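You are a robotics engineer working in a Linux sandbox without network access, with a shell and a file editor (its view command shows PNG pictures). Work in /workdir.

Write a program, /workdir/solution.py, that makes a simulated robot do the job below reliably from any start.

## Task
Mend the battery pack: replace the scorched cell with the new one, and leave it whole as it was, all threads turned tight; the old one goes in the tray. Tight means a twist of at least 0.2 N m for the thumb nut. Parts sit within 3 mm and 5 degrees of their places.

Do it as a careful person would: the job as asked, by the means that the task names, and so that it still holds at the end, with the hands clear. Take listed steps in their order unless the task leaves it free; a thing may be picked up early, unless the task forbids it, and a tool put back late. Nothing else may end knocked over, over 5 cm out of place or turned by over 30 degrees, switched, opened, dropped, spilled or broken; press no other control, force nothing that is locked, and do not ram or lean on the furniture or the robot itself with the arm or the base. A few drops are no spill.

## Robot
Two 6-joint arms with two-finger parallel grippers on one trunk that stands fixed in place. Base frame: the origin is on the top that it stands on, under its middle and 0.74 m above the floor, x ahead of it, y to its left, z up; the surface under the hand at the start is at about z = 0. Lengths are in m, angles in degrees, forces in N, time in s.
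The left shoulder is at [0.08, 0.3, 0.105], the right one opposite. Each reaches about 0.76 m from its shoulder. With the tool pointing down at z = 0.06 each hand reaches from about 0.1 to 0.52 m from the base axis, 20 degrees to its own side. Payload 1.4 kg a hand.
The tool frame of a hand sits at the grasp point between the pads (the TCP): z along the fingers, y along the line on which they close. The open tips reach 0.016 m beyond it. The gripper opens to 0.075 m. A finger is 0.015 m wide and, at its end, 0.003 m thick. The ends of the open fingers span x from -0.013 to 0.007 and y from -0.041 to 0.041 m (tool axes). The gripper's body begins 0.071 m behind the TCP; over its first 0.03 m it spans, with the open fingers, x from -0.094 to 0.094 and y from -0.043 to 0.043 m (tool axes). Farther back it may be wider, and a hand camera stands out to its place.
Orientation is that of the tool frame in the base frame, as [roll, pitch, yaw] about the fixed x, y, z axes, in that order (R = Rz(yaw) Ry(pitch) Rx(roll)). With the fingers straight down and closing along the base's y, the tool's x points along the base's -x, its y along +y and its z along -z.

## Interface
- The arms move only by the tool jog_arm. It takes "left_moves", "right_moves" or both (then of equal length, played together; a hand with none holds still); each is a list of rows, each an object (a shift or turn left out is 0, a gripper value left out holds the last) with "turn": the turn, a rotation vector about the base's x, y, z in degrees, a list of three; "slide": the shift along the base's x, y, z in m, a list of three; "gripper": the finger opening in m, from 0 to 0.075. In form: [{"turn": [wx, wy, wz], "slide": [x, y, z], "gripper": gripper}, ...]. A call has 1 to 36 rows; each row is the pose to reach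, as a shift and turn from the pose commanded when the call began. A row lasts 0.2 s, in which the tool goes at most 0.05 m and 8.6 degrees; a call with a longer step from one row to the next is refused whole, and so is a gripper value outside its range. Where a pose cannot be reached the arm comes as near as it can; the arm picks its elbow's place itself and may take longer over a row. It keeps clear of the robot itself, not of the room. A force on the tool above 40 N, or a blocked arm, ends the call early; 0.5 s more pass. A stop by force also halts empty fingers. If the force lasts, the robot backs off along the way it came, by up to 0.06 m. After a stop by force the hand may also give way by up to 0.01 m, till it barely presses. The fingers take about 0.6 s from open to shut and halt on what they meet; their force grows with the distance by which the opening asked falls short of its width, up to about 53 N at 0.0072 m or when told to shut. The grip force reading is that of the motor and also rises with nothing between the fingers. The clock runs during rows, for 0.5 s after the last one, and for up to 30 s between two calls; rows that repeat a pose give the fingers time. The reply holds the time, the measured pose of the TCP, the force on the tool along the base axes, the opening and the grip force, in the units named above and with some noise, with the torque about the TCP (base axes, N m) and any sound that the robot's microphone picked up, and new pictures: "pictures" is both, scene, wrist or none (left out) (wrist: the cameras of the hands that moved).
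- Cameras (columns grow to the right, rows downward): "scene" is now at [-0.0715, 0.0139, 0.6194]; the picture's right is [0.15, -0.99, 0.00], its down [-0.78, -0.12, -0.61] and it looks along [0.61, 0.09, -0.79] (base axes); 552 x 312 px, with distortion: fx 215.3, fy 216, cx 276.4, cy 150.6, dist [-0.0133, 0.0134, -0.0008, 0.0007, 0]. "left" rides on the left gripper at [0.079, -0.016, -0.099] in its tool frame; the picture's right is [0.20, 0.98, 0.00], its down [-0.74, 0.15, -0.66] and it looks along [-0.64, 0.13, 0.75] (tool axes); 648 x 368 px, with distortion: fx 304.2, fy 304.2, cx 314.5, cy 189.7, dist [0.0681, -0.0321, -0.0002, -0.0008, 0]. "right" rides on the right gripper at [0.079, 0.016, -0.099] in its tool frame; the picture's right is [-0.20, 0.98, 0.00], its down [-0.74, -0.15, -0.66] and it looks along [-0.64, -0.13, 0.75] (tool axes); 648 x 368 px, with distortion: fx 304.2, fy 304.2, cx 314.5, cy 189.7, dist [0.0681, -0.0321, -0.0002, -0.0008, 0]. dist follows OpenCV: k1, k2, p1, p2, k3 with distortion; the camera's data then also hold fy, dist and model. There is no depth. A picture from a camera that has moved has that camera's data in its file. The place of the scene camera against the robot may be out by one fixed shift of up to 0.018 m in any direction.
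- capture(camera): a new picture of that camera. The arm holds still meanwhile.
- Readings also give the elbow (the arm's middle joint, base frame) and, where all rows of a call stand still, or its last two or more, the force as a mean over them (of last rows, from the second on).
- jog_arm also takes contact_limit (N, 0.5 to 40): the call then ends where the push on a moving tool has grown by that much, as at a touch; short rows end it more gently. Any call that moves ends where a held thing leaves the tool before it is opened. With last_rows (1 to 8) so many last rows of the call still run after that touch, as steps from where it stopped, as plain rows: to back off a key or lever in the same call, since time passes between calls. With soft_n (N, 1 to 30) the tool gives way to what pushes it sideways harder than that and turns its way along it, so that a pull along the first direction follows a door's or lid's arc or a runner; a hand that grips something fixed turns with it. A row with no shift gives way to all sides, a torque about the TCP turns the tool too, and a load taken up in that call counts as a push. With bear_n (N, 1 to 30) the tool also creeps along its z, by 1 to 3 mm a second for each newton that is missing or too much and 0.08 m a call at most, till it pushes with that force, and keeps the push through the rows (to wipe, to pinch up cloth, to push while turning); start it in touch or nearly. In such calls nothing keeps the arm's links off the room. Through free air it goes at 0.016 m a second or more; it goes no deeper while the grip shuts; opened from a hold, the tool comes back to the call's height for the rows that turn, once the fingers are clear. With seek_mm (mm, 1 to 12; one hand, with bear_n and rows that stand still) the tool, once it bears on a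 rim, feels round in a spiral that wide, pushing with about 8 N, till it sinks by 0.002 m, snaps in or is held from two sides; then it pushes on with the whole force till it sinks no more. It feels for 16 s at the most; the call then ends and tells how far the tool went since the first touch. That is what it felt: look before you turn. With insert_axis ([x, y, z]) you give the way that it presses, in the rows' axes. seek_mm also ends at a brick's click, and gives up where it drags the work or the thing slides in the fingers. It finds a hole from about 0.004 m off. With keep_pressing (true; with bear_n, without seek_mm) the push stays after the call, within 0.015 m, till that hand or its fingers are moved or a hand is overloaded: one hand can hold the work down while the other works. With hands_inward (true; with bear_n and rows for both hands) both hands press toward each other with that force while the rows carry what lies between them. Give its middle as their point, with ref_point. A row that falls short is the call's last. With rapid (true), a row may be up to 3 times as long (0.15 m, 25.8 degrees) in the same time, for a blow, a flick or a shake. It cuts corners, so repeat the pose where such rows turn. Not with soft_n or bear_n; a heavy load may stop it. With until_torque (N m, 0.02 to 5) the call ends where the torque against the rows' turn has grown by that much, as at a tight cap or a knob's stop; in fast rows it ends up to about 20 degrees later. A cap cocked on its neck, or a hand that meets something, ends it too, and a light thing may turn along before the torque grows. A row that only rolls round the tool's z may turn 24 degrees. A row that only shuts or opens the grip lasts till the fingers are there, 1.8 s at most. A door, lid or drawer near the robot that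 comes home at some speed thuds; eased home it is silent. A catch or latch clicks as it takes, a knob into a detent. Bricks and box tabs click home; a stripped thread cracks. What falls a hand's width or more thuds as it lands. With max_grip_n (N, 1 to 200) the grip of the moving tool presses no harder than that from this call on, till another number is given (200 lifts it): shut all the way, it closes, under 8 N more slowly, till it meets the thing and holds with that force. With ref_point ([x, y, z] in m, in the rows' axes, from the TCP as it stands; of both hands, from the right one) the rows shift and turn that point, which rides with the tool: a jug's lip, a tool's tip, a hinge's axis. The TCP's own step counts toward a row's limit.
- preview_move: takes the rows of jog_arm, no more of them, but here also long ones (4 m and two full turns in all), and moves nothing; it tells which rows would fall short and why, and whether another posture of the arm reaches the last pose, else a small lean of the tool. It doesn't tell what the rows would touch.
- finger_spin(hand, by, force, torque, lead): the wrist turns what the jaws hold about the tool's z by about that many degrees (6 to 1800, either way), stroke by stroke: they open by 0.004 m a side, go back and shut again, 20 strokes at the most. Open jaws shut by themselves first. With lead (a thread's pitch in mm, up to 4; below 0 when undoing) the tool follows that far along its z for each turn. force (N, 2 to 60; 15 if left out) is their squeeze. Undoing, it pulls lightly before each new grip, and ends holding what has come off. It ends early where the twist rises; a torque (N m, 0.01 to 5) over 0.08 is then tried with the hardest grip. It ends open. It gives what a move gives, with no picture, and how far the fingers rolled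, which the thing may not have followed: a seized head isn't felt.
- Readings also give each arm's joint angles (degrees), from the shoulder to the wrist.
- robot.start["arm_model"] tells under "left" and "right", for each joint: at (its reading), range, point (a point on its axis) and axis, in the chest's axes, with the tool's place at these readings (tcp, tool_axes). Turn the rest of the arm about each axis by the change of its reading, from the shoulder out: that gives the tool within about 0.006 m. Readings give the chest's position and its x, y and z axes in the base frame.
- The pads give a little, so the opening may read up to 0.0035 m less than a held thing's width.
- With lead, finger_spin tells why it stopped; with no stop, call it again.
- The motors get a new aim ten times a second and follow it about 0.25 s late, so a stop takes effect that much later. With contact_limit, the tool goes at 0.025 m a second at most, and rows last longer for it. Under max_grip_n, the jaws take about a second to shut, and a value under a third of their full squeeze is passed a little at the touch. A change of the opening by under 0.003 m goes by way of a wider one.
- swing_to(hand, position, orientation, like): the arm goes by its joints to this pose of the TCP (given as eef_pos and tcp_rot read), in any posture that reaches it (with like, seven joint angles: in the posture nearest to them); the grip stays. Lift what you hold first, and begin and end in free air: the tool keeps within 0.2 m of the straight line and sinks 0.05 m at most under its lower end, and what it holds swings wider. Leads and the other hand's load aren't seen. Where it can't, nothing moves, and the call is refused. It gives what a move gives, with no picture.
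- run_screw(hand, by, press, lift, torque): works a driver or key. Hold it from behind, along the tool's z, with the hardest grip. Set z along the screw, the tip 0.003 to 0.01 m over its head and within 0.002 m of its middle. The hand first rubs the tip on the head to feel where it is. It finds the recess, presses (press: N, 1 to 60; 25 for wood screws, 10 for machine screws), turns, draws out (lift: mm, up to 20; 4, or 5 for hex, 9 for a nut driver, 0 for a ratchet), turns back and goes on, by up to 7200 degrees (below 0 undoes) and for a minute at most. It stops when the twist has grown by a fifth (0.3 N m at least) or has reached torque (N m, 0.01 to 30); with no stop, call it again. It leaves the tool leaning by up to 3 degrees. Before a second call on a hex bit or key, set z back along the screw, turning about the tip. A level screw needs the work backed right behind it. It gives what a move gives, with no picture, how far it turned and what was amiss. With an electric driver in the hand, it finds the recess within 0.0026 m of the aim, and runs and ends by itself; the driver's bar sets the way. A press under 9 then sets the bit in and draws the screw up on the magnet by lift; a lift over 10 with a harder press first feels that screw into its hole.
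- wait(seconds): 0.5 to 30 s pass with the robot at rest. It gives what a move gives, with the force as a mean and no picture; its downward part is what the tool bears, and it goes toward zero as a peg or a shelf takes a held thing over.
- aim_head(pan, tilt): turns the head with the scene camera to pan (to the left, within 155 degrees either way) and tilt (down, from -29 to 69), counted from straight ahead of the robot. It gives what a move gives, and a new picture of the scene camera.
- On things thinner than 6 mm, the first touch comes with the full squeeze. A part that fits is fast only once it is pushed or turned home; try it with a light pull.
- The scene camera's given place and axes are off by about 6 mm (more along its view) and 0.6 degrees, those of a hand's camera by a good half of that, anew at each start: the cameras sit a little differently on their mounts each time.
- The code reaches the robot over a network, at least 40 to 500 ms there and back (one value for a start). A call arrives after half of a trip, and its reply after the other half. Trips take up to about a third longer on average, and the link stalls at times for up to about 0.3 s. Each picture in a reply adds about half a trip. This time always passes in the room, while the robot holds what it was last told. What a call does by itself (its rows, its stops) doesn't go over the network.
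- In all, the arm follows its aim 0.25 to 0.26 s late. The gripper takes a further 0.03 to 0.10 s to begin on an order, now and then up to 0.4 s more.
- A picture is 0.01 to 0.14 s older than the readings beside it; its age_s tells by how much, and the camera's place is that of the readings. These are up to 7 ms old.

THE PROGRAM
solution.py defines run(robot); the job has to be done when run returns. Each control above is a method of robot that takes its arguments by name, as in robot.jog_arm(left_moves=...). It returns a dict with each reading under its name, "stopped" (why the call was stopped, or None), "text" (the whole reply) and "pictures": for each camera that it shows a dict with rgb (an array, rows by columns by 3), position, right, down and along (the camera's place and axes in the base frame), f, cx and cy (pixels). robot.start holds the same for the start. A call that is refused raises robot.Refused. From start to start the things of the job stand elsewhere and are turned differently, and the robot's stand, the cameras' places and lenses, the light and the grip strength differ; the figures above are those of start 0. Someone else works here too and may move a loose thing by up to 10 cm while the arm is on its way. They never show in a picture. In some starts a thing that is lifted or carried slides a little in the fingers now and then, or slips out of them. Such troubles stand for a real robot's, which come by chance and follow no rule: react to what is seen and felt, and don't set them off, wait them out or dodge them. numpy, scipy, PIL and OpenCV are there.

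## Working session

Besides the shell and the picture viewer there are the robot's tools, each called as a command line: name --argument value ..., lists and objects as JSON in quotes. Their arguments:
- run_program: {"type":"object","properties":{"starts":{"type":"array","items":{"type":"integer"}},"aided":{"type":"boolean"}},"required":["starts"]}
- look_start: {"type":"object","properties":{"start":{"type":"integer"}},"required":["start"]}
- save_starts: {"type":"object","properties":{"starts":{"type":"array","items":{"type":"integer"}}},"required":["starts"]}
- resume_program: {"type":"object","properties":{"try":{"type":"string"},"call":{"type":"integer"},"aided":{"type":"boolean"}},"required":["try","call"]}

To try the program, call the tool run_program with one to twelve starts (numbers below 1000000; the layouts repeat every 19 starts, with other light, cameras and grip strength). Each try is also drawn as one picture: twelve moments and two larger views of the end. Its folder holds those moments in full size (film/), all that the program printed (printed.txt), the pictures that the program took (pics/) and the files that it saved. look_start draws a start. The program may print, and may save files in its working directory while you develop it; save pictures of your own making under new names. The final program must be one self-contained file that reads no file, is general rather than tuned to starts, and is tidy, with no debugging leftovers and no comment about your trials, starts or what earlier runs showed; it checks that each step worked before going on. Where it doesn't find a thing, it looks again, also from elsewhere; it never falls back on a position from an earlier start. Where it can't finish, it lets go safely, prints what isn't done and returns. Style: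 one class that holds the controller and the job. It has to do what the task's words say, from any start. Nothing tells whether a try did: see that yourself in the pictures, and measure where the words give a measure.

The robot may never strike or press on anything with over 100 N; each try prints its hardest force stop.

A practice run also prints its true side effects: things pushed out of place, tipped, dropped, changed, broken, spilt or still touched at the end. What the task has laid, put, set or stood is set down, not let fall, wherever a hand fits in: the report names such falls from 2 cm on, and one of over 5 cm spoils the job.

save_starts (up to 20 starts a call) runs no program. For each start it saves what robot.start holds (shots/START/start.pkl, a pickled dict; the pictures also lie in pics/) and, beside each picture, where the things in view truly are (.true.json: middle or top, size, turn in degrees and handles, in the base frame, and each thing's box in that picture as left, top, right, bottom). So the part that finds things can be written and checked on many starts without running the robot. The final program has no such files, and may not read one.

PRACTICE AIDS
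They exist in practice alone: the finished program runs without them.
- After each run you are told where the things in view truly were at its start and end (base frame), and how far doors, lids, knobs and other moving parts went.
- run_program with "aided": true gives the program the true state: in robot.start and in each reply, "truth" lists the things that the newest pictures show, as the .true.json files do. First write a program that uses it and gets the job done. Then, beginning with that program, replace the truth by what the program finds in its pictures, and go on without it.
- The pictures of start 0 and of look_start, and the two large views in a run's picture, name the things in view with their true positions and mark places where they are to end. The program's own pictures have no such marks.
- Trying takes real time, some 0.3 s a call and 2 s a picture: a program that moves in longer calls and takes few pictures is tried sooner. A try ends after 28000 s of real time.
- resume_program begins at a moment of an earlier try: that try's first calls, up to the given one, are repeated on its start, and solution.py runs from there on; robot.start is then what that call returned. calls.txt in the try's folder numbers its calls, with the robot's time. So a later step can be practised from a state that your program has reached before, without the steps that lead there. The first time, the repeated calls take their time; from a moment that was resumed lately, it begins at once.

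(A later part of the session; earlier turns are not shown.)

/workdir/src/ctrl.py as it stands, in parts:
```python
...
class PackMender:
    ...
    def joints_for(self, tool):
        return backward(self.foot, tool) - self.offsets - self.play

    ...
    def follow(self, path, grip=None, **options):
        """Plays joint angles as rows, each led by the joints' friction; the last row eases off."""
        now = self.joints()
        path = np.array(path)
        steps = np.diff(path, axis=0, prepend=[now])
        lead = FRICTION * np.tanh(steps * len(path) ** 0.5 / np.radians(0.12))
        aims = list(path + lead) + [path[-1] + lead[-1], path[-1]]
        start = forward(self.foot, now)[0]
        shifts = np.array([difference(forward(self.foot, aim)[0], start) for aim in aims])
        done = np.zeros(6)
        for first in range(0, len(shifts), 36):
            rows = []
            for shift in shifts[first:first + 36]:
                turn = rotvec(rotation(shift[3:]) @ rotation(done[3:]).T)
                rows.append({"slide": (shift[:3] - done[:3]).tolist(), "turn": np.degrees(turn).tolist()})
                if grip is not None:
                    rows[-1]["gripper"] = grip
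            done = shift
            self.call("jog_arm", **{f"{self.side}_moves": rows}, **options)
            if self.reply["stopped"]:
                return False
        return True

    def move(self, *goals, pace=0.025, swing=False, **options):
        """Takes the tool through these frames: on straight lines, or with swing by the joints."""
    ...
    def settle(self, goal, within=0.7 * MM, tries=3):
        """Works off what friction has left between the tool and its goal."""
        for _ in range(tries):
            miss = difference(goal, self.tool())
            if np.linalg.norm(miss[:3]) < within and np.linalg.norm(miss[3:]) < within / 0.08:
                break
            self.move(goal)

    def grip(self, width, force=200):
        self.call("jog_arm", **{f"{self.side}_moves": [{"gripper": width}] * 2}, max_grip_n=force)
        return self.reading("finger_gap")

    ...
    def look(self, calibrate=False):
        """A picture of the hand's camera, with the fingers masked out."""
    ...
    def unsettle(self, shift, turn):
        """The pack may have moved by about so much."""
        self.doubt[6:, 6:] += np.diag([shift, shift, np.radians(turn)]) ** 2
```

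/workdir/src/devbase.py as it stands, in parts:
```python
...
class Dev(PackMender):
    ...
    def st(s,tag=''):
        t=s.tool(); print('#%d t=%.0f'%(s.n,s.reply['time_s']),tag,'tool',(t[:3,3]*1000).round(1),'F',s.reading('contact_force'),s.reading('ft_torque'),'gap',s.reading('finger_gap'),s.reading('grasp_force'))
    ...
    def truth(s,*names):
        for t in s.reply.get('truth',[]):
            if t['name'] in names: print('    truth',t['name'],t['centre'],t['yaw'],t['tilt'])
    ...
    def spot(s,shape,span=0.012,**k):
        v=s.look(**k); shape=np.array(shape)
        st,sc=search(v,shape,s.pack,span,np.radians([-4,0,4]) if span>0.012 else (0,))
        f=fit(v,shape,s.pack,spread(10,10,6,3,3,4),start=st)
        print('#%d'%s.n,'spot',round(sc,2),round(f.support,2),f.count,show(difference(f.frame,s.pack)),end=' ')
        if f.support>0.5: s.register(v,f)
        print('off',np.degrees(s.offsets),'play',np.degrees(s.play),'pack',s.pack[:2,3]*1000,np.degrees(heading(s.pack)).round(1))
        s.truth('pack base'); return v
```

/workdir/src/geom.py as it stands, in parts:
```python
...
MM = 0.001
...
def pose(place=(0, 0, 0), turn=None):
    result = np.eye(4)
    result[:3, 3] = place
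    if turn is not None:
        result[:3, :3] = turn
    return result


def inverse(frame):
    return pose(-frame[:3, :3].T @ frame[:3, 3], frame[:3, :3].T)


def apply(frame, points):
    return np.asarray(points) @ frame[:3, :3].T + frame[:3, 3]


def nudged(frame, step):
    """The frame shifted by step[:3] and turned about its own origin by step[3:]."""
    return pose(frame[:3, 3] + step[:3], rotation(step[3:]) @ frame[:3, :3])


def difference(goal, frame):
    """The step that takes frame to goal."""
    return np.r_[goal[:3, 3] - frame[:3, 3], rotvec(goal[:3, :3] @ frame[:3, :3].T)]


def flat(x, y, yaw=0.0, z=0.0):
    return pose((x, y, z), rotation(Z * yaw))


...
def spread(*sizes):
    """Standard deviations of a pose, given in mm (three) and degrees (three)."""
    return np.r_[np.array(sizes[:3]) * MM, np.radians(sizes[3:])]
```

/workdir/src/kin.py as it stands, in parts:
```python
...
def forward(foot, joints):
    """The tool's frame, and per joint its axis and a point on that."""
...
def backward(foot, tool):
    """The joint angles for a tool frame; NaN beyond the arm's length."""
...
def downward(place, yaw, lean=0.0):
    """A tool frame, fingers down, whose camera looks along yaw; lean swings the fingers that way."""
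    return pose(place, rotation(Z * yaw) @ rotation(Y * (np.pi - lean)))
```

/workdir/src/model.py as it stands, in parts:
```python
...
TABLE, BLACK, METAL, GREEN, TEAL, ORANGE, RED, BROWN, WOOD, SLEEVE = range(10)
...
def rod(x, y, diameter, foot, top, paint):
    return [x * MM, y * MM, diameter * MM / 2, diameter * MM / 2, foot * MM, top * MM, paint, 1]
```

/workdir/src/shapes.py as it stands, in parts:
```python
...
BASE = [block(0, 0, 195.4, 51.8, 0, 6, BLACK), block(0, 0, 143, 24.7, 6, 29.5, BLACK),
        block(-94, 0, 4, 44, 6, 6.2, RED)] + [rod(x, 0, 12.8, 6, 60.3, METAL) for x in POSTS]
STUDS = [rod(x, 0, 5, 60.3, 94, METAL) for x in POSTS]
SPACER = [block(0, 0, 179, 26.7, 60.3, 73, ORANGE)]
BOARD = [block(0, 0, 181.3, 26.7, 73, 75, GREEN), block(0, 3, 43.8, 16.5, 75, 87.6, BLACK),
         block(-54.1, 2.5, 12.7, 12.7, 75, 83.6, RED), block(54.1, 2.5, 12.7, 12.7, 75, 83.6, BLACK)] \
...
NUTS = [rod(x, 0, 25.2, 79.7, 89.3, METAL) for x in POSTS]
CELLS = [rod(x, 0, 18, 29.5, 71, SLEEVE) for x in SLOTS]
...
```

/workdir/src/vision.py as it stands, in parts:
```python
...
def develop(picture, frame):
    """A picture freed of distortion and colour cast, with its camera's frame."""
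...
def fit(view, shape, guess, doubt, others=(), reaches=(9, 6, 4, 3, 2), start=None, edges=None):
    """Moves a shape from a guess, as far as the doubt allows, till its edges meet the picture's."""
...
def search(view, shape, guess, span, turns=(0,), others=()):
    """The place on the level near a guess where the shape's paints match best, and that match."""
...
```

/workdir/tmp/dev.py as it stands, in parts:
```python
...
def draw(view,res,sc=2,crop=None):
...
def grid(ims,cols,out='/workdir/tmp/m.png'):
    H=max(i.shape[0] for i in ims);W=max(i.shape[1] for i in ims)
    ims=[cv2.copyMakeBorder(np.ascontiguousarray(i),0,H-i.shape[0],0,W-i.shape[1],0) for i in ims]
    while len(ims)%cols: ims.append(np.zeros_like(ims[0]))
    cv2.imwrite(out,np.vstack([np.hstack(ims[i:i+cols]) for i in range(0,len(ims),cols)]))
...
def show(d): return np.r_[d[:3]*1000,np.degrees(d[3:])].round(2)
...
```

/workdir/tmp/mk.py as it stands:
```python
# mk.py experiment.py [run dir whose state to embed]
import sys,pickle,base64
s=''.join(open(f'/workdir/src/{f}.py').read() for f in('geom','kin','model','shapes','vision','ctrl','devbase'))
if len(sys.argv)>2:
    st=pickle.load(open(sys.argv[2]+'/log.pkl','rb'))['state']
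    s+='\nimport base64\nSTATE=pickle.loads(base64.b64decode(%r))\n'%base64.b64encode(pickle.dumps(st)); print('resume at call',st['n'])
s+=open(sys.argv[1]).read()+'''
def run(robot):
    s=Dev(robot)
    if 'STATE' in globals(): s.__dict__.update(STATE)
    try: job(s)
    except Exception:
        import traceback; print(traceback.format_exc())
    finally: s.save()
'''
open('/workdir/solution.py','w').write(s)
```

View /workdir/tmp/m.png

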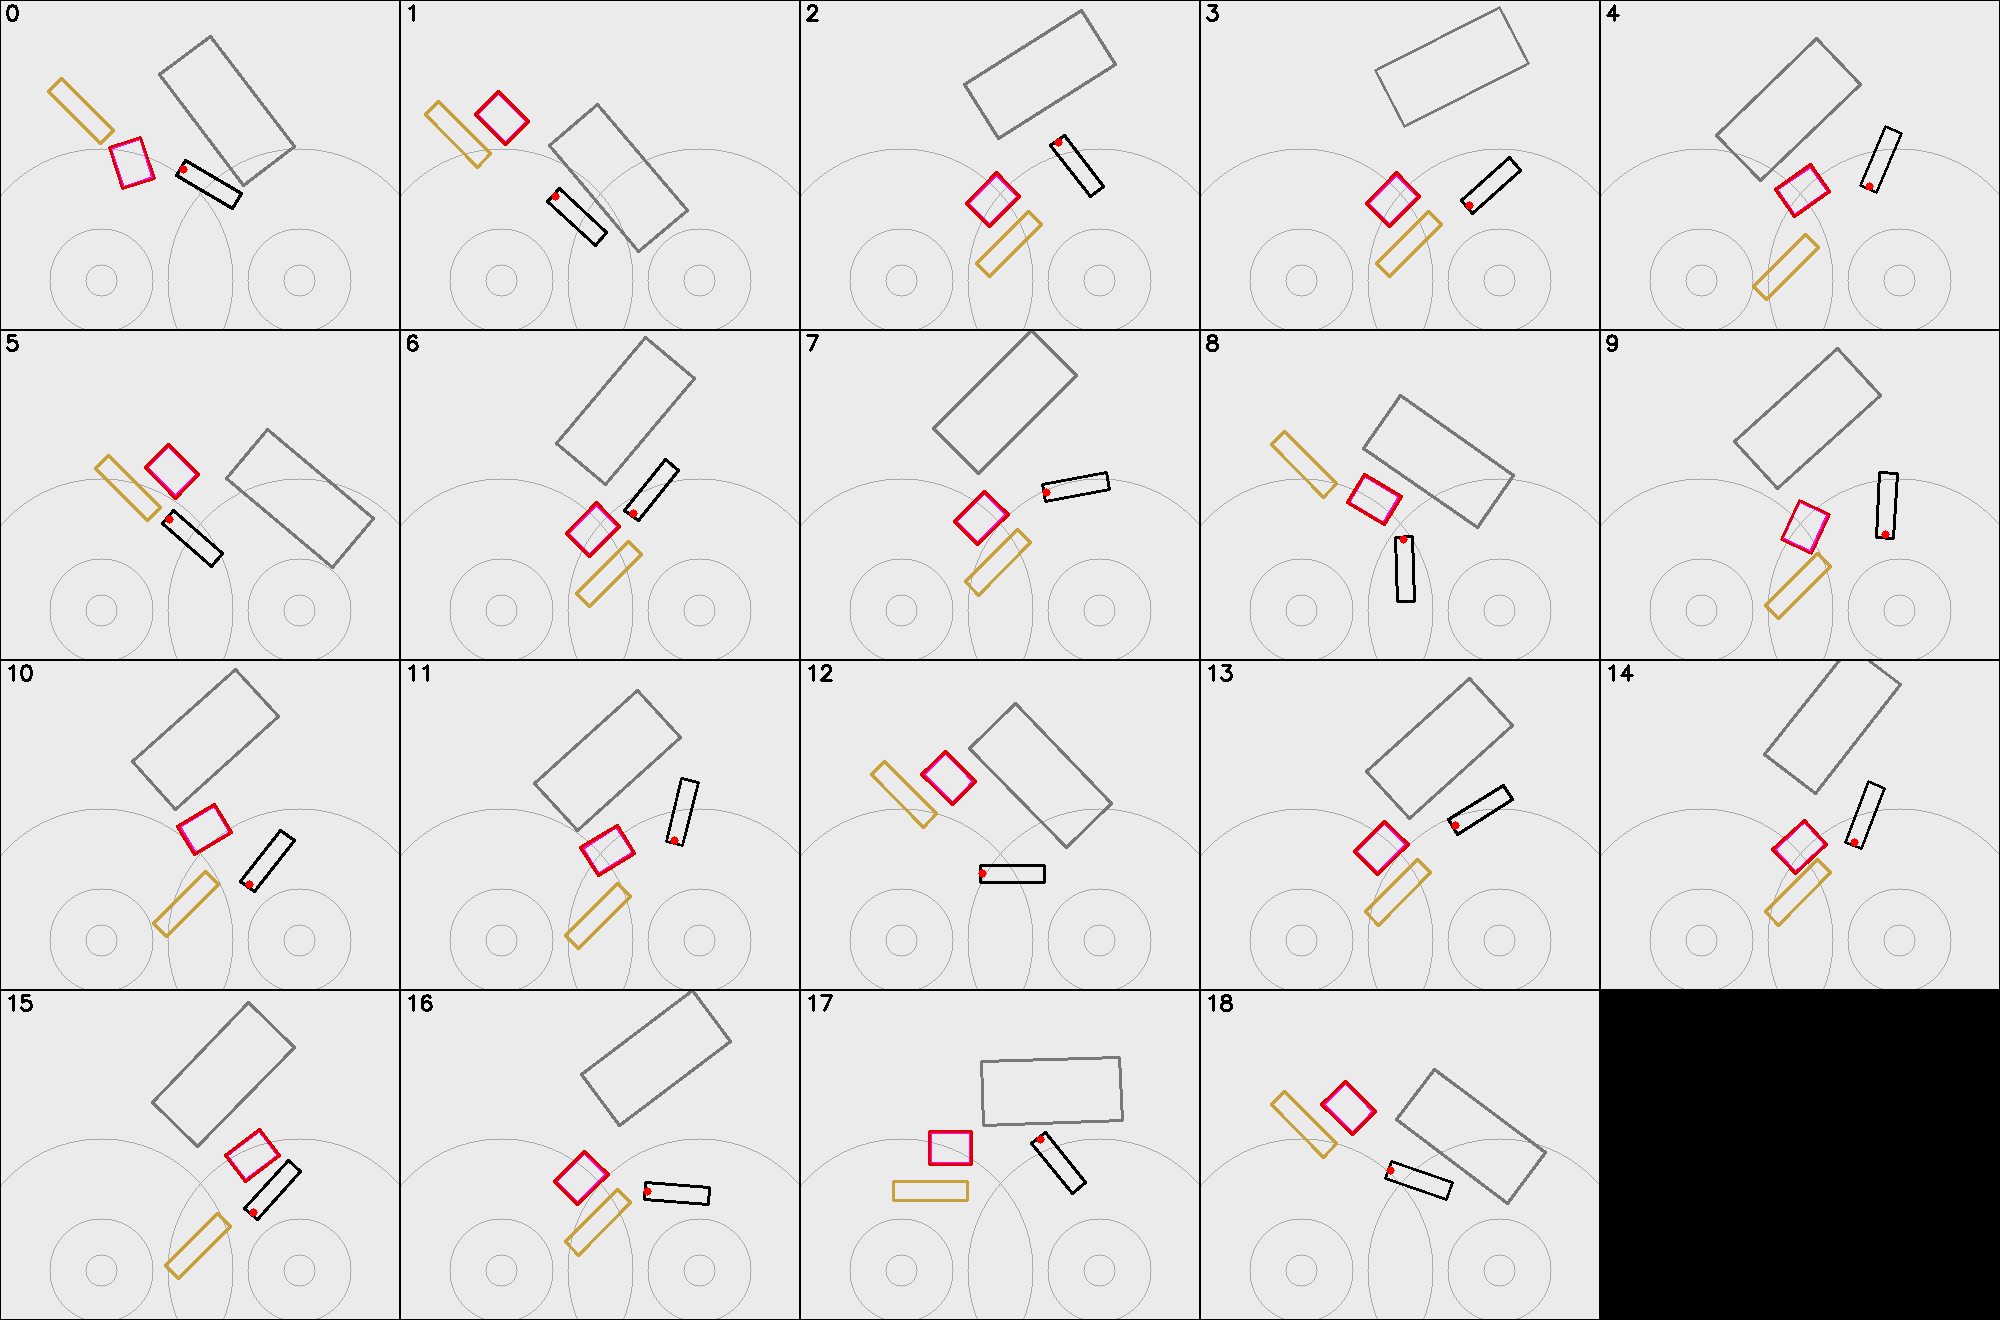

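View /workdir/tmp/scenes0.png

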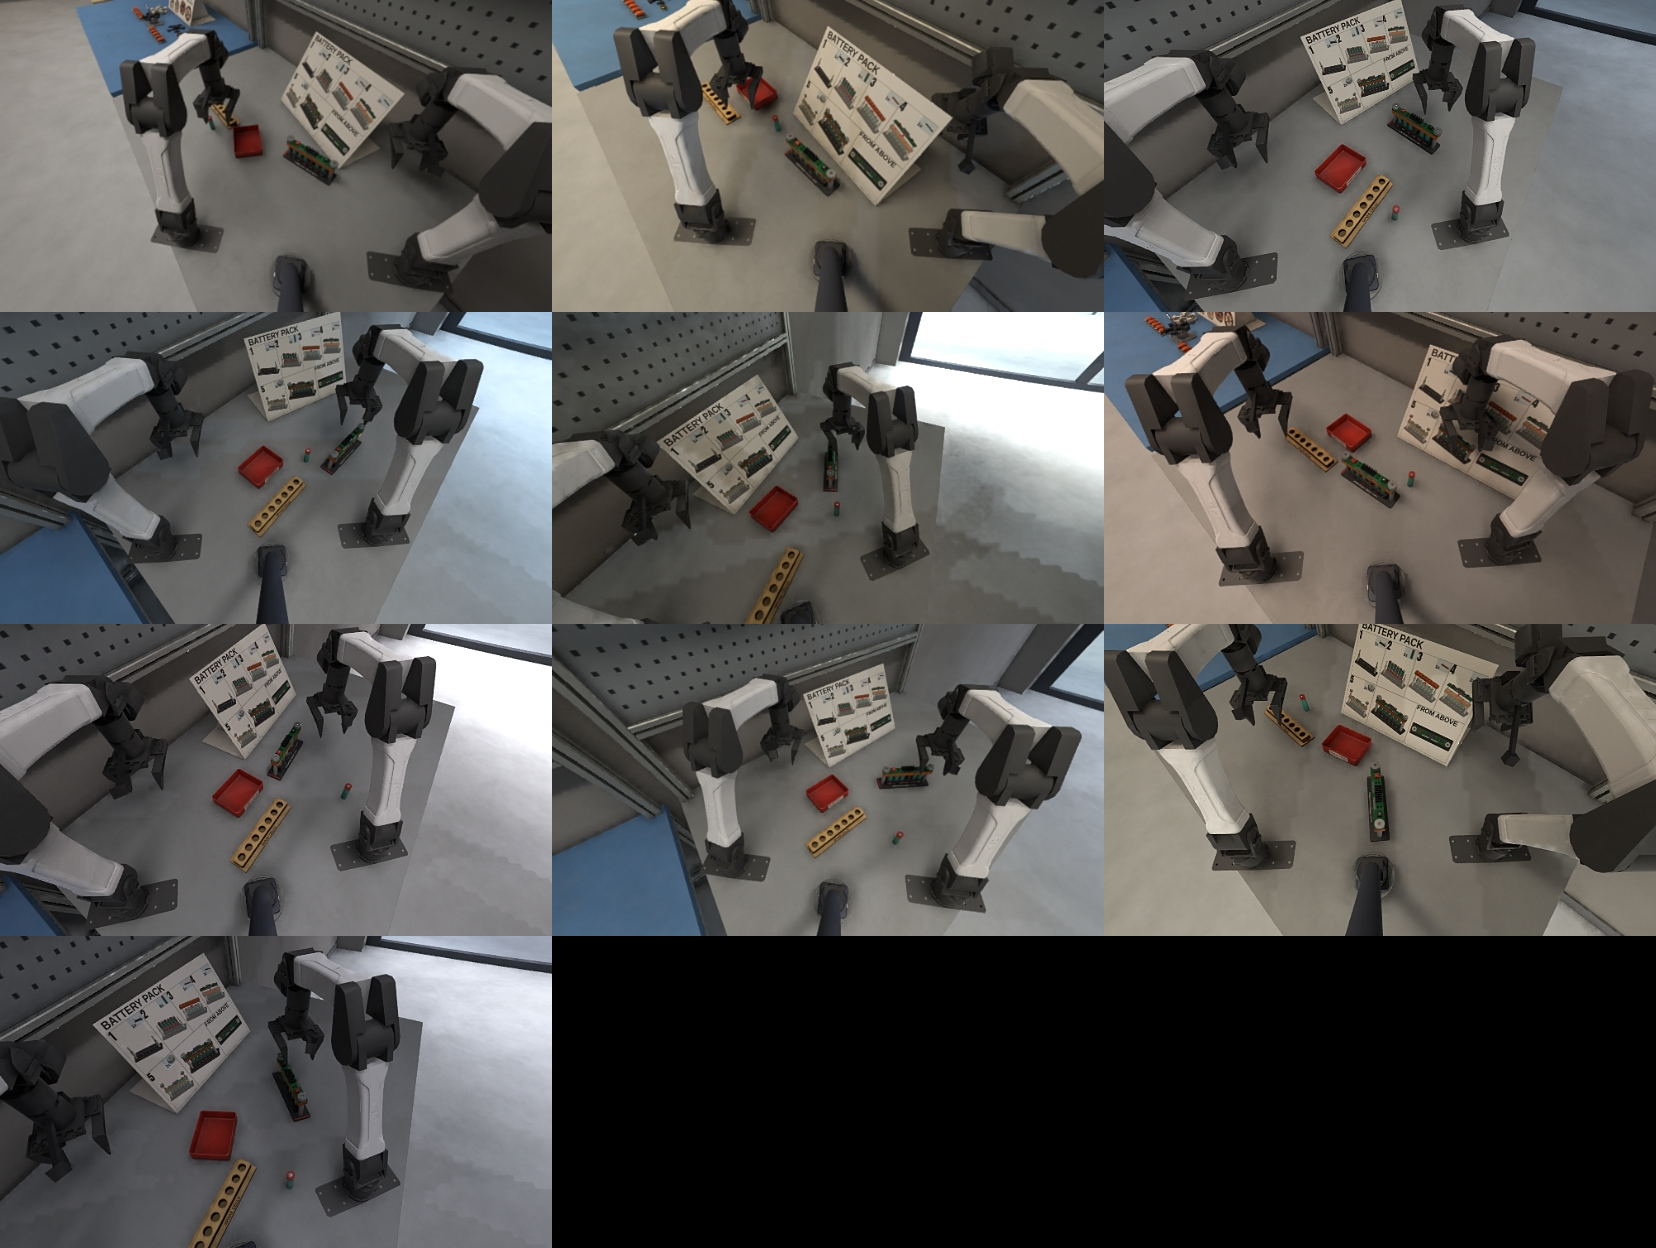

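```bash
cd /workdir && cat > tmp/e2.py <<'E'
def job(s):
    T={t['name']:t for t in s.reply['truth']}; p=T['pack base']
    s.pack=flat(*p['centre'][:2],np.radians(p['yaw']))
    REST=BASE+STUDS+SPACER+BOARD+CELLS; ALL=REST+NUTS
    def at(x,y,z,roll):
        "tool down over a place of the pack, with the last joint at about roll"
        place=apply(s.pack,np.array([x,y,z])*MM); yaw=np.arctan2(*(place-s.foot)[1::-1])-np.radians(roll)
        for _ in range(3): yaw+=s.joints_for(downward(place,yaw))[5]-np.radians(roll)
        return downward(place,yaw)
    s.look(calibrate=True)
    s.move(at(0,0,130,0),swing=True); s.spot(ALL,0.03,calibrate=True)
    s.move(at(0,0,130,-70),swing=True); s.spot(ALL)
    s.move(at(-82,0,120,105),swing=True,grip=0.034); s.spot(ALL)
    rise=0
    for k in range(7):
        shape=REST+[NUTS[1],rod(-82,0,25.2,79.7+rise,89.3+rise,METAL)]
        g=at(-82,0,98.5+rise,105); s.move(g); s.settle(g,tries=1); s.st('at')
        s.grip(0,20); s.st('gripped'); t0=time.time()
        path=[at(-82,0,98.5+rise+k*0.0,r) for r in np.linspace(105,-105,29)[1:]]
        s.follow([s.joints_for(t) for t in path]); s.st('turned'); print('real',time.time()-t0)
        s.grip(0.034); s.unsettle(0.002,2)
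        s.spot(shape); s.truth('thumb nut')
        nuts=[t for t in s.reply['truth'] if t['name']=='thumb nut']
        if nuts: rise=max(t['foot_top_z'][0] for t in nuts)*1000-76
        path=[at(-82,0,106+rise,r) for r in np.linspace(-105,105,29)[1:]]
        s.follow([s.joints_for(t) for t in path]); s.st('back')
        s.spot(shape)
        if k==2 and time.time()-START>900: break
START=time.time()
E
python3 tmp/mk.py tmp/e2.py
```

```text
(no output)
```

run_program --starts '[16,10,15]' --aided true

```text
start 16: the program ran to its end; ended at 22 s after 11 calls; force stops 0; side effects: pack nut0 is still touched; picture: runs/007_start16/film.png
truly, at the start (base frame, m): pack base middle [0.293, -0.233, 0.047], turned -94.0 degrees; cell middle [0.297, -0.176, 0.038], turned -94.0 degrees; cell middle [0.295, -0.199, 0.038], turned -94.0 degrees; cell middle [0.294, -0.222, 0.038], turned -94.0 degrees; cell middle [0.427, -0.178, 0.033], turned 152.0 degrees; cell middle [0.291, -0.268, 0.038], turned -94.0 degrees; cell middle [0.289, -0.291, 0.038], turned -94.0 degrees; cell spacer middle [0.293, -0.233, 0.067], turned -94.0 degrees; contact board middle [0.293, -0.233, 0.081], turned -94.0 degrees; thumb nut middle [0.299, -0.151, 0.083], turned -94.0 degrees; thumb nut middle [0.288, -0.315, 0.083], turned -94.0 degrees; scorched cell middle [0.292, -0.245, 0.038], turned -94.0 degrees; pack scrap top [0.339, 0.057, 0.004], turned -45.0 degrees; tray middle [0.339, 0.057, 0.018], turned -45.0 degrees; cell holder middle [0.205, 0.007, 0.012], turned -45.0 degrees; leaflet middle [0.703, -0.17, 0.133], turned -53.0 degrees
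truly, at the end (base frame, m): pack base middle [0.293, -0.233, 0.047], turned -94.0 degrees; cell middle [0.297, -0.176, 0.038], turned -94.0 degrees; cell middle [0.296, -0.199, 0.038], turned -94.0 degrees; cell middle [0.294, -0.222, 0.038], turned -94.0 degrees; cell middle [0.427, -0.178, 0.033], turned 152.0 degrees; cell middle [0.291, -0.268, 0.038], turned -94.0 degrees; cell middle [0.289, -0.291, 0.038], turned -94.0 degrees; cell spacer middle [0.293, -0.233, 0.067], turned -94.0 degrees; contact board middle [0.293, -0.233, 0.081], turned -94.0 degrees; thumb nut middle [0.299, -0.151, 0.083], turned -94.0 degrees; thumb nut middle [0.288, -0.315, 0.083], turned -94.0 degrees; scorched cell middle [0.293, -0.245, 0.038], turned -94.0 degrees; pack scrap top [0.339, 0.057, 0.004], turned -45.0 degrees; cell holder middle [0.205, 0.007, 0.012], turned -45.0 degrees; tray middle [0.339, 0.057, 0.018], turned -45.0 degrees; leaflet middle [0.703, -0.17, 0.133], turned -53.0 degrees
#2 move miss [ 1.  -0.7  1.  -0.1 -0.8  0. ]
#3 spot 0.63 0.88 815 [ 4.2  4.1  0.7  0.8 -2.1 -3.6] off [ 0.    0.25  0.29  1.61 -0.12 -0.02] play [ 0.    0.    0.    0.04 -0.   -0.  ] pack [ 284.97 -233.06] -97.5
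    truth pack base [0.293, -0.233, 0.047] -94.0 0
#4 move miss [-0.2  1.  -0.  -0.5  0.1  0.1]
#5 spot 0.39 0.59 442 [-0.6 11.8  1.3 -0.5  0.2  0.2] off [ 0.   -1.53  2.15  1.42  0.06  7.16] play [-0.52 -0.09  0.04 -0.03 -0.24 -0.36] pack [ 275.14 -226.16] -104.7
    truth pack base [0.293, -0.233, 0.047] -94.0 0
#6 move miss [-1.6 -1.8 -0.6  0.1 -0.  -0.3]
#7 spot 0.57 0.88 346 [-4.2 -7.9  0.4  0.5 -0.4 -0.2] off [ 0.   -1.11  1.86  1.53 -0.38  1.85] play [ 0.49  0.63 -0.41 -0.37  0.09  0.37] pack [ 277.2  -231.06] -99.4
    truth pack base [0.293, -0.233, 0.047] -94.0 0
#8 move miss [ 2.7  1.8  1.2  0.3 -0.2  0. ]
#9 move miss [-1.6 -0.  -0.6 -0.   0.2  0. ]
#9 t=20 at tool [ 292.2 -150.1   99.1] F [-1.9, 0.9, -1.1] [0.04, -0.03, -0.02] gap 0.0337 0.1
#10 t=22 gripped tool [ 291.9 -150.2   99.1] F [-1.7, 0.2, 0.3] [-0.01, -0.07, 0.05] gap 0.0236 18.5
Traceback (most recent call last):
  File "solution.py", line 625, in run
    try: job(s)
         ~~~^^^
  File "solution.py", line 611, in job
    s.follow([s.joints_for(t) for t in path]); s.st('turned'); print('real',time.time()-t0)
    ~~~~~~~~^^^^^^^^^^^^^^^^^^^^^^^^^^^^^^^^^
  File "solution.py", line 466, in follow
    self.call("jog_arm", **{f"{self.side}_moves": rows}, **options)
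    ~~~~~~~~~^^^^^^^^^^^^^^^^^^^^^^^^^^^^^^^^^^^^^^^^^^^^^^^^^^^^^^
  File "solution.py", line 566, in call
    r=super().call(control, **k); s.n+=1
  File "solution.py", line 425, in call
    self.reply = {**self.reply, **getattr(self.robot, control)(**arguments)}
                                  ~~~~~~~~~~~~~~~~~~~~~~~~~~~~^^^^^^^^^^^^^
Refused: row 15 steps farther than a row can; nothing moved

start 10: the program ran to its end; ended at 22 s after 11 calls; force stops 0; side effects: pack nut0 is still touched; picture: runs/007_start10/film.png
truly, at the start (base frame, m): pack base middle [0.3, -0.205, 0.047], turned -38.0 degrees; cell middle [0.424, -0.147, 0.033], turned 142.0 degrees; cell spacer middle [0.3, -0.205, 0.067], turned -38.0 degrees; contact board middle [0.3, -0.205, 0.081], turned -38.0 degrees; thumb nut middle [0.236, -0.154, 0.083], turned -38.0 degrees; thumb nut middle [0.364, -0.256, 0.083], turned -38.0 degrees; pack scrap top [0.396, -0.014, 0.004], turned -59.0 degrees; tray middle [0.396, -0.014, 0.018], turned -59.0 degrees; cell holder middle [0.17, 0.042, 0.012], turned -45.0 degrees; leaflet middle [0.669, -0.017, 0.133], turned -48.0 degrees
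truly, at the end (base frame, m): pack base middle [0.3, -0.205, 0.047], turned -39.0 degrees; cell middle [0.255, -0.169, 0.038], turned -39.0 degrees; cell middle [0.273, -0.184, 0.038], turned -39.0 degrees; cell middle [0.291, -0.198, 0.038], turned -39.0 degrees; cell middle [0.424, -0.147, 0.033], turned 142.0 degrees; cell middle [0.327, -0.227, 0.038], turned -39.0 degrees; cell middle [0.345, -0.241, 0.038], turned -39.0 degrees; cell spacer middle [0.3, -0.205, 0.067], turned -39.0 degrees; contact board middle [0.3, -0.205, 0.081], turned -39.0 degrees; thumb nut middle [0.236, -0.154, 0.083], turned -39.0 degrees; thumb nut middle [0.365, -0.256, 0.083], turned -39.0 degrees; scorched cell middle [0.309, -0.212, 0.038], turned -39.0 degrees; pack scrap top [0.396, -0.014, 0.004], turned -59.0 degrees; cell holder middle [0.17, 0.042, 0.012], turned -45.0 degrees; tray middle [0.396, -0.014, 0.018], turned -59.0 degrees; leaflet middle [0.669, -0.017, 0.133], turned -48.0 degrees
#2 move miss [-1.3  1.3  1.4  0.1 -0.5  0.1]
#3 spot 0.55 0.9 621 [ 7.9 10.2  0.6  1.8 -4.1  1.4] off [-0.    0.34  0.6   3.37 -0.22  0.03] play [-0.    0.01  0.01  0.08 -0.01  0.  ] pack [ 283.56 -205.59] -36.6
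    truth pack base [0.3, -0.205, 0.047] -38.0 0
#4 move miss [ 1.8  0.4 -0.2 -0.2 -0.2  0.2]
#5 spot 0.6 0.87 634 [ 2.9  2.1  0.8 -0.  -0.4 -0.2] off [-0.    0.32  0.71  3.47 -0.03  1.91] play [ 0.03  0.01  0.07  0.09  0.02 -0.02] pack [ 282.94 -203.81] -38.6
    truth pack base [0.3, -0.205, 0.047] -38.0 0
#6 move miss [ 0.2 -0.6 -0.6  0.5 -0.3 -0.4]
#7 spot 0.46 0.87 589 [-0.2  0.9  0.5  0.4  0.2 -0.2] off [-0.    0.1   0.98  3.49 -0.18  1.63] play [ 0.14  0.01  0.1   0.07 -0.22  0.01] pack [ 282.41 -204.76] -38.3
    truth pack base [0.3, -0.205, 0.047] -38.0 0
#8 move miss [-0.8 -0.4 -1.4 -0.   0.1 -0. ]
#9 move miss [ 0.2 -0.1  1.2  0.1 -0.1 -0. ]
#9 t=19 at tool [ 217.9 -153.8   97.3] F [-1.9, 0.0, -1.2] [-0.04, -0.02, 0.01] gap 0.0341 0.0
#10 t=22 gripped tool [ 217.6 -153.2   97.7] F [-0.6, -1.9, 0.7] [0.1, -0.11, 0.01] gap 0.0241 16.1
Traceback (most recent call last):
  File "solution.py", line 625, in run
    try: job(s)
         ~~~^^^
  File "solution.py", line 611, in job
    s.follow([s.joints_for(t) for t in path]); s.st('turned'); print('real',time.time()-t0)
    ~~~~~~~~^^^^^^^^^^^^^^^^^^^^^^^^^^^^^^^^^
  File "solution.py", line 466, in follow
    self.call("jog_arm", **{f"{self.side}_moves": rows}, **options)
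    ~~~~~~~~~^^^^^^^^^^^^^^^^^^^^^^^^^^^^^^^^^^^^^^^^^^^^^^^^^^^^^^
  File "solution.py", line 566, in call
    r=super().call(control, **k); s.n+=1
  File "solution.py", line 425, in call
    self.reply = {**self.reply, **getattr(self.robot, control)(**arguments)}
                                  ~~~~~~~~~~~~~~~~~~~~~~~~~~~~^^^^^^^^^^^^^
Refused: row 15 steps farther than a row can; nothing moved

start 15: the program ran to its end; ended at 20 s after 11 calls; force stops 0; side effects: pack nut0 is still touched; picture: runs/007_start15/film.png
truly, at the start (base frame, m): pack base middle [0.303, -0.221, 0.047], turned -42.0 degrees; cell middle [0.317, -0.057, 0.033], turned 15.0 degrees; cell spacer middle [0.303, -0.221, 0.067], turned -42.0 degrees; contact board middle [0.303, -0.221, 0.081], turned -42.0 degrees; thumb nut middle [0.243, -0.166, 0.083], turned -42.0 degrees; thumb nut middle [0.364, -0.276, 0.083], turned -42.0 degrees; pack scrap top [0.407, -0.159, 0.004], turned 127.0 degrees; tray middle [0.407, -0.159, 0.018], turned 127.0 degrees; cell holder middle [0.134, 0.007, 0.012], turned -45.0 degrees; leaflet middle [0.652, -0.07, 0.133], turned -44.0 degrees
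truly, at the end (base frame, m): pack base middle [0.303, -0.221, 0.047], turned -42.0 degrees; cell middle [0.261, -0.182, 0.038], turned -42.0 degrees; cell middle [0.278, -0.198, 0.038], turned -42.0 degrees; cell middle [0.295, -0.213, 0.038], turned -42.0 degrees; cell middle [0.317, -0.057, 0.033], turned 15.0 degrees; cell middle [0.329, -0.244, 0.038], turned -42.0 degrees; cell middle [0.346, -0.26, 0.038], turned -42.0 degrees; cell spacer middle [0.303, -0.221, 0.067], turned -42.0 degrees; contact board middle [0.303, -0.221, 0.081], turned -42.0 degrees; thumb nut middle [0.243, -0.166, 0.083], turned -42.0 degrees; thumb nut middle [0.364, -0.276, 0.083], turned -42.0 degrees; scorched cell middle [0.312, -0.229, 0.038], turned -42.0 degrees; pack scrap top [0.407, -0.159, 0.004], turned 127.0 degrees; tray middle [0.407, -0.159, 0.018], turned 127.0 degrees; cell holder middle [0.134, 0.007, 0.012], turned -45.0 degrees; leaflet middle [0.652, -0.07, 0.133], turned -44.0 degrees
#2 move miss [ 1.2 -1.1  1.8 -0.2 -0.5  0.1]
#3 spot 0.56 0.89 628 [ 2.5 10.2  1.   2.1 -1.5 -3.4] off [ 0.    0.23  0.32  1.51 -1.42  0.03] play [ 0.    0.    0.    0.03 -0.04  0.  ] pack [ 296.05 -221.9 ] -45.3
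    truth pack base [0.303, -0.221, 0.047] -42.0 0
#4 move miss [-1.   2.3 -0.8 -0.1  0.1  0. ]
#5 spot 0.48 0.84 532 [-1.2 -0.9  0.2  0.2  0.2 -0.1] off [ 0.    0.19  0.41  1.45 -1.55 -0.93] play [ 0.07  0.02  0.01 -0.03 -0.07 -0.  ] pack [ 296.16 -223.14] -44.4
    truth pack base [0.303, -0.221, 0.047] -42.0 0
#6 move miss [ 1.4 -1.3 -0.2  0.2 -0.3 -0.4]
#7 spot 0.41 0.86 517 [ 0.9 -1.7  0.6  0.4 -0.1 -0.3] off [ 0.    0.09  0.58  1.45 -1.72 -2.17] play [ 0.32  0.13  0.    0.03 -0.21  0.05] pack [ 296.4  -224.76] -43.3
    truth pack base [0.303, -0.221, 0.047] -42.0 0
#8 move miss [ 0.1  0.2 -0.8  0.2  0.2 -0. ]
#9 move miss [-1.   0.1  0.3  0.2  0.1 -0. ]
#9 t=18 at tool [ 237.7 -168.6   98.2] F [-1.5, 0.0, -1.5] [-0.03, -0.05, -0.01] gap 0.0333 0.0
#10 t=20 gripped tool [ 237.2 -168.7   98.5] F [1.7, 2.0, -1.2] [-0.06, 0.0, 0.01] gap 0.024 16.6
Traceback (most recent call last):
  File "solution.py", line 625, in run
    try: job(s)
         ~~~^^^
  File "solution.py", line 611, in job
    s.follow([s.joints_for(t) for t in path]); s.st('turned'); print('real',time.time()-t0)
    ~~~~~~~~^^^^^^^^^^^^^^^^^^^^^^^^^^^^^^^^^
  File "solution.py", line 466, in follow
    self.call("jog_arm", **{f"{self.side}_moves": rows}, **options)
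    ~~~~~~~~~^^^^^^^^^^^^^^^^^^^^^^^^^^^^^^^^^^^^^^^^^^^^^^^^^^^^^^
  File "solution.py", line 566, in call
    r=super().call(control, **k); s.n+=1
  File "solution.py", line 425, in call
    self.reply = {**self.reply, **getattr(self.robot, control)(**arguments)}
                                  ~~~~~~~~~~~~~~~~~~~~~~~~~~~~^^^^^^^^^^^^^
Refused: row 15 steps farther than a row can; nothing moved
```

```bash
cd /workdir && cat > tmp/t7.py <<'E'
exec(open('/workdir/tmp/dev.py').read())
ALL=np.array(BASE+STUDS+SPACER+BOARD+NUTS+CELLS)
def load(run):
    d=pickle.load(open(f'/workdir/runs/{run}/log.pkl','rb')); out=[]
    for r in d['views']:
        v=develop(r['pic'],r['frame']); v.seen=np.unpackbits(r['seen'])[:v.seen.size].reshape(v.seen.shape)>0; v.r=r; out.append(v)
    return out
if __name__=='__main__':
  ims=[]
  for run in ['006_start16','007_start16','007_start10','007_start15']:
    for v in load(run)[1:]:
        r=v.r; t=[t for t in r['truth'] if t['name']=='pack base'][0]; P=flat(*t['centre'][:2],np.radians(t['yaw']))
        best=None
        for dx in (-8,0,8):
          for dy in (-8,0,8):
            f=fit(v,ALL,r['pack'],spread(15,15,6,4,4,5),start=nudged(r['pack'],np.r_[dx,dy,0,0,0,0]*MM))
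            if best is None or f.support>best.support: best=f
        foot=np.array([0.06,-0.3,0.105]); read=forward(foot,r['joints'])[0]
        true=P@inverse(best.frame)@v.frame@inverse(r['mount'])
        print(run,r['n'],round(best.support,2),np.degrees(r['joints']).round(),'tcp err',show(difference(true,read)),'as joints',np.degrees(backward(foot,true)-r['joints']).round(1))
        if run=='007_start16': ims.append(draw(v,[best],1.3))
  grid(ims,2)
E
python3 tmp/t7.py
```

```text
006_start16 3 0.89 [ 13.   0. 101.  79.   0.  17.] tcp err [-0.39 -2.42 -1.1  -0.63  2.01  3.51] as joints [ 0.2  1.9 -1.3  1.5 -0.2 -3.3]
006_start16 5 0.95 [ 28.   4.  97.  76.   0. -24.] tcp err [ 2.89 -4.57 -1.76 -1.5   1.71  3.56] as joints [-0.3  1.8 -1.3  1.7 -0.4 -3.9]
006_start16 7 0.86 [ -8.  -7. 108.  77.  -0.  59.] tcp err [-4.7   4.27 -1.27  0.14  1.97  3.64] as joints [ 1.2  1.2 -0.6  1.4 -0.1 -2.4]
006_start16 9 0.92 [27.  8. 96. 73.  1. 35.] tcp err [ 0.68 -5.24 -2.28 -1.83  1.94  3.48] as joints [-0.1  2.3 -2.   2.2 -0.7 -3.6]
006_start16 13 0.91 [27.  8. 99. 70.  1. 35.] tcp err [ 0.45 -4.73 -2.23 -1.79  1.83  3.63] as joints [-0.   2.2 -1.9  2.1 -0.7 -3.7]
006_start16 18 0.9 [ 27.   8. 101.  68.   1.  35.] tcp err [ 0.37 -4.8  -1.51 -1.9   1.85  3.61] as joints [ 0.   2.3 -2.1  2.4 -0.7 -3.6]
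006_start16 21 0.83 [  41.   -4.  115.   68.    0. -115.] tcp err [ 3.85 -2.96 -4.62 -1.93  1.54  3.05] as joints [-1.   2.1 -1.1  1.4 -0.5 -4. ]
007_start16 3 0.88 [ 16.   4. 100.  77.   0.   0.] tcp err [ 0.5  -2.4  -0.68 -0.79  2.07  3.56] as joints [ 0.2  2.  -1.5  1.8 -0.3 -3.3]
007_start16 5 0.91 [ 26.  -6. 109.  75.   0. -70.] tcp err [ 2.91 -2.72 -3.22 -0.96  1.76  3.42] as joints [-0.7  1.6 -0.7  1.1  0.  -4.1]
007_start16 7 0.88 [ 25.   0. 105.  73.   0. 105.] tcp err [-2.1  -2.99 -4.75 -1.6   1.94  3.54] as joints [-0.1  2.1 -1.3  1.6 -0.6 -3.7]
007_start10 3 0.9 [21.  7. 96. 77.  0. -0.] tcp err [ 0.82 -6.26 -0.15 -1.76  4.06 -1.41] as joints [-1.3  3.7 -3.3  4.  -0.2  0.2]
007_start10 5 0.87 [ 33.  -5. 107.  73.   1. -70.] tcp err [  0.3  -11.26  -4.21  -2.51   3.97  -1.28] as joints [-2.1  3.2 -2.   3.4 -0.  -0.9]
007_start10 7 0.87 [ 32. -16. 118.  74.  -0. 105.] tcp err [  2.22 -11.27  -7.07  -2.85   3.79  -1.15] as joints [-2.4  3.4 -1.3  2.7 -0.5 -1.3]
007_start15 3 0.9 [18.  6. 98. 77.  0.  0.] tcp err [ 1.31 -5.63 -0.54 -2.07  1.5   3.35] as joints [ 0.3  1.7 -1.4  1.7 -1.6 -3. ]
007_start15 5 0.86 [ 27.  -3. 106.  75.   2. -71.] tcp err [ 3.18 -5.51 -0.82 -2.35  1.    3.39] as joints [-0.2  1.4 -0.8  1.4 -1.6 -3.6]
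007_start15 7 0.86 [ 26. -14. 117.  75.   2. 105.] tcp err [-2.05 -5.81 -5.13 -2.83  1.14  3.69] as joints [ 0.3  1.8 -0.7  1.2 -2.  -3.5]
```

View /workdir/tmp/m.png

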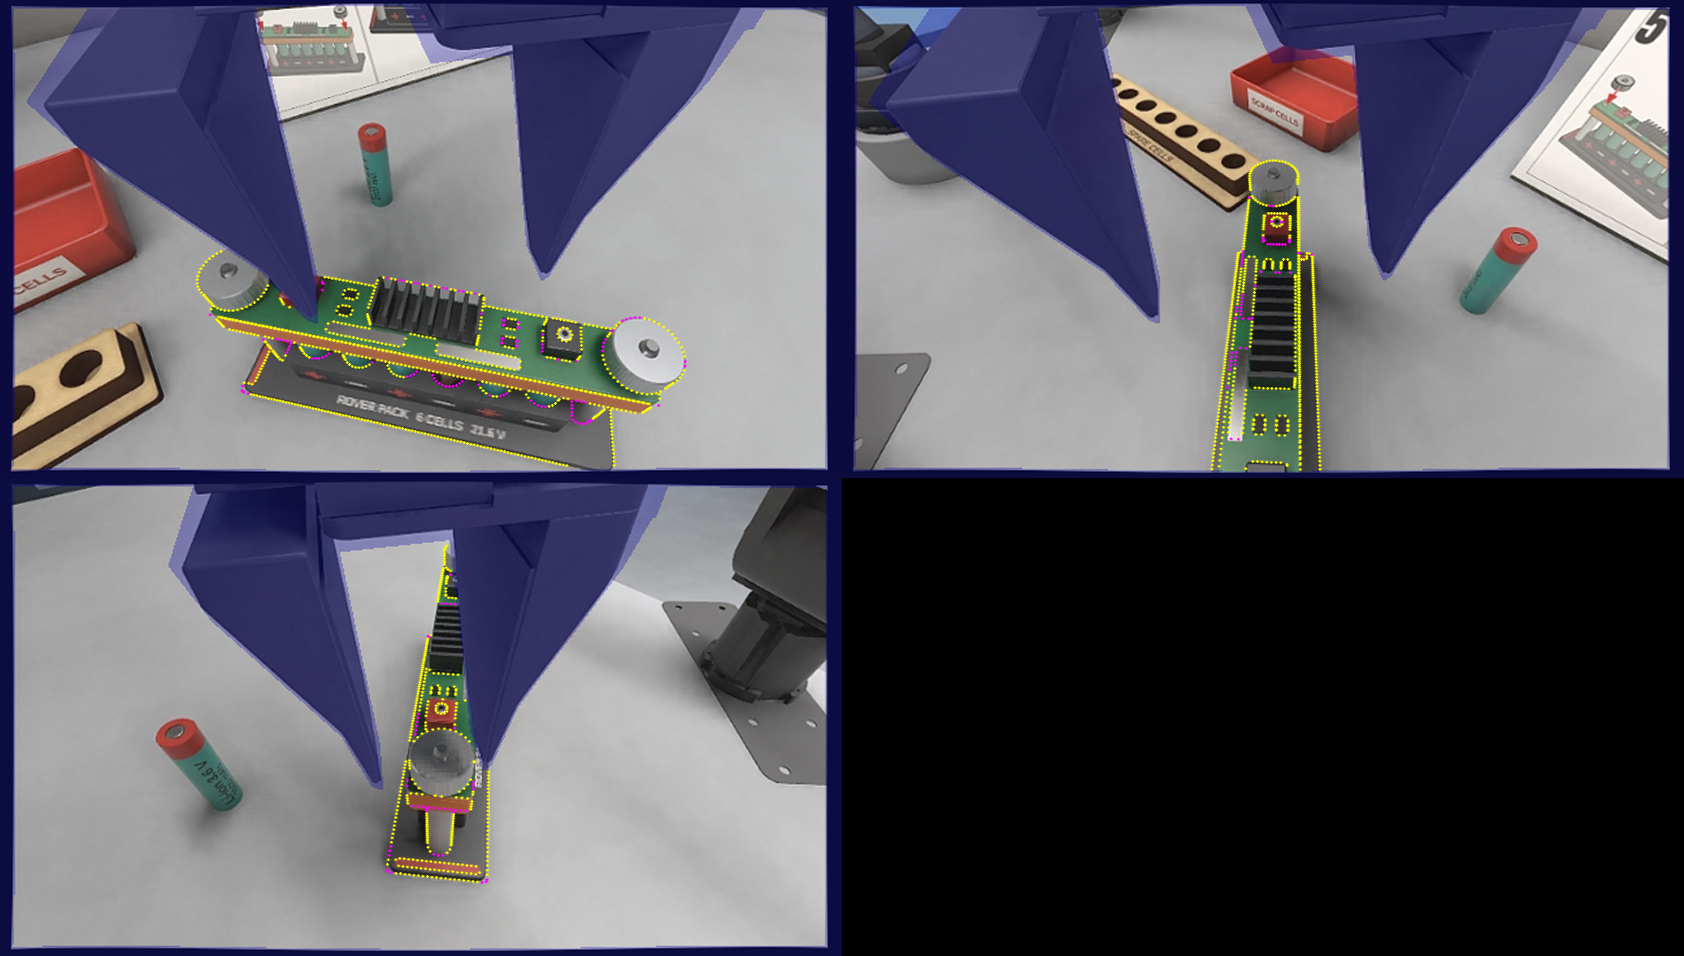

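```bash
cd /workdir && python3 - <<'E'
import re
p='src/ctrl.py'; s=open(p).read()
s=s.replace("""        aims = list(path + lead) + [path[-1] + lead[-1], path[-1]]
        start = forward(self.foot, now)[0]
        shifts = np.array([difference(forward(self.foot, aim)[0], start) for aim in aims])
""","""        aims = [now] + list(path + lead) + [path[-1] + lead[-1], path[-1]]
        start, shifts = forward(self.foot, now)[0], []
        for before, aim in zip(aims, aims[1:]):
            step = difference(forward(self.foot, aim)[0], forward(self.foot, before)[0])
            count = int(max(np.linalg.norm(step[:3]) / 0.048, np.linalg.norm(step[3:]) / 0.147)) + 1
            shifts += [difference(forward(self.foot, q)[0], start) for q in np.linspace(before, aim, count + 1)[1:]]
""")
open(p,'w').write(s)
p='src/devbase.py'; s=open(p).read()
s=s.replace("""        st,sc=search(v,shape,s.pack,span,np.radians([-4,0,4]) if span>0.012 else (0,))
        f=fit(v,shape,s.pack,spread(10,10,6,3,3,4),start=st)
""","""        f=None; sc=0
        for k,sh in enumerate([(0,0),None,(8,0),(-8,0),(0,8),(0,-8),(16,0),(-16,0)]):
            st=search(v,shape,s.pack,span,np.radians([-4,0,4]) if span>0.012 else (0,))[0] if sh is None else s.pack@pose(np.r_[sh,0]*MM)
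            g=fit(v,shape,s.pack,spread(10,10,6,3,3,4),start=st); sc=k
            if f is None or g.support>f.support: f=g
            if f.support>0.8: break
""").replace("if f.support>0.5","if f.support>0.68")
open(p,'w').write(s)
E
sed -i 's/np.linspace(105,-105,29)/np.linspace(105,-105,33)/; s/np.linspace(-105,105,29)/np.linspace(-105,105,33)/' tmp/e2.py
python3 tmp/mk.py tmp/e2.py
```

```text
(no output)
```

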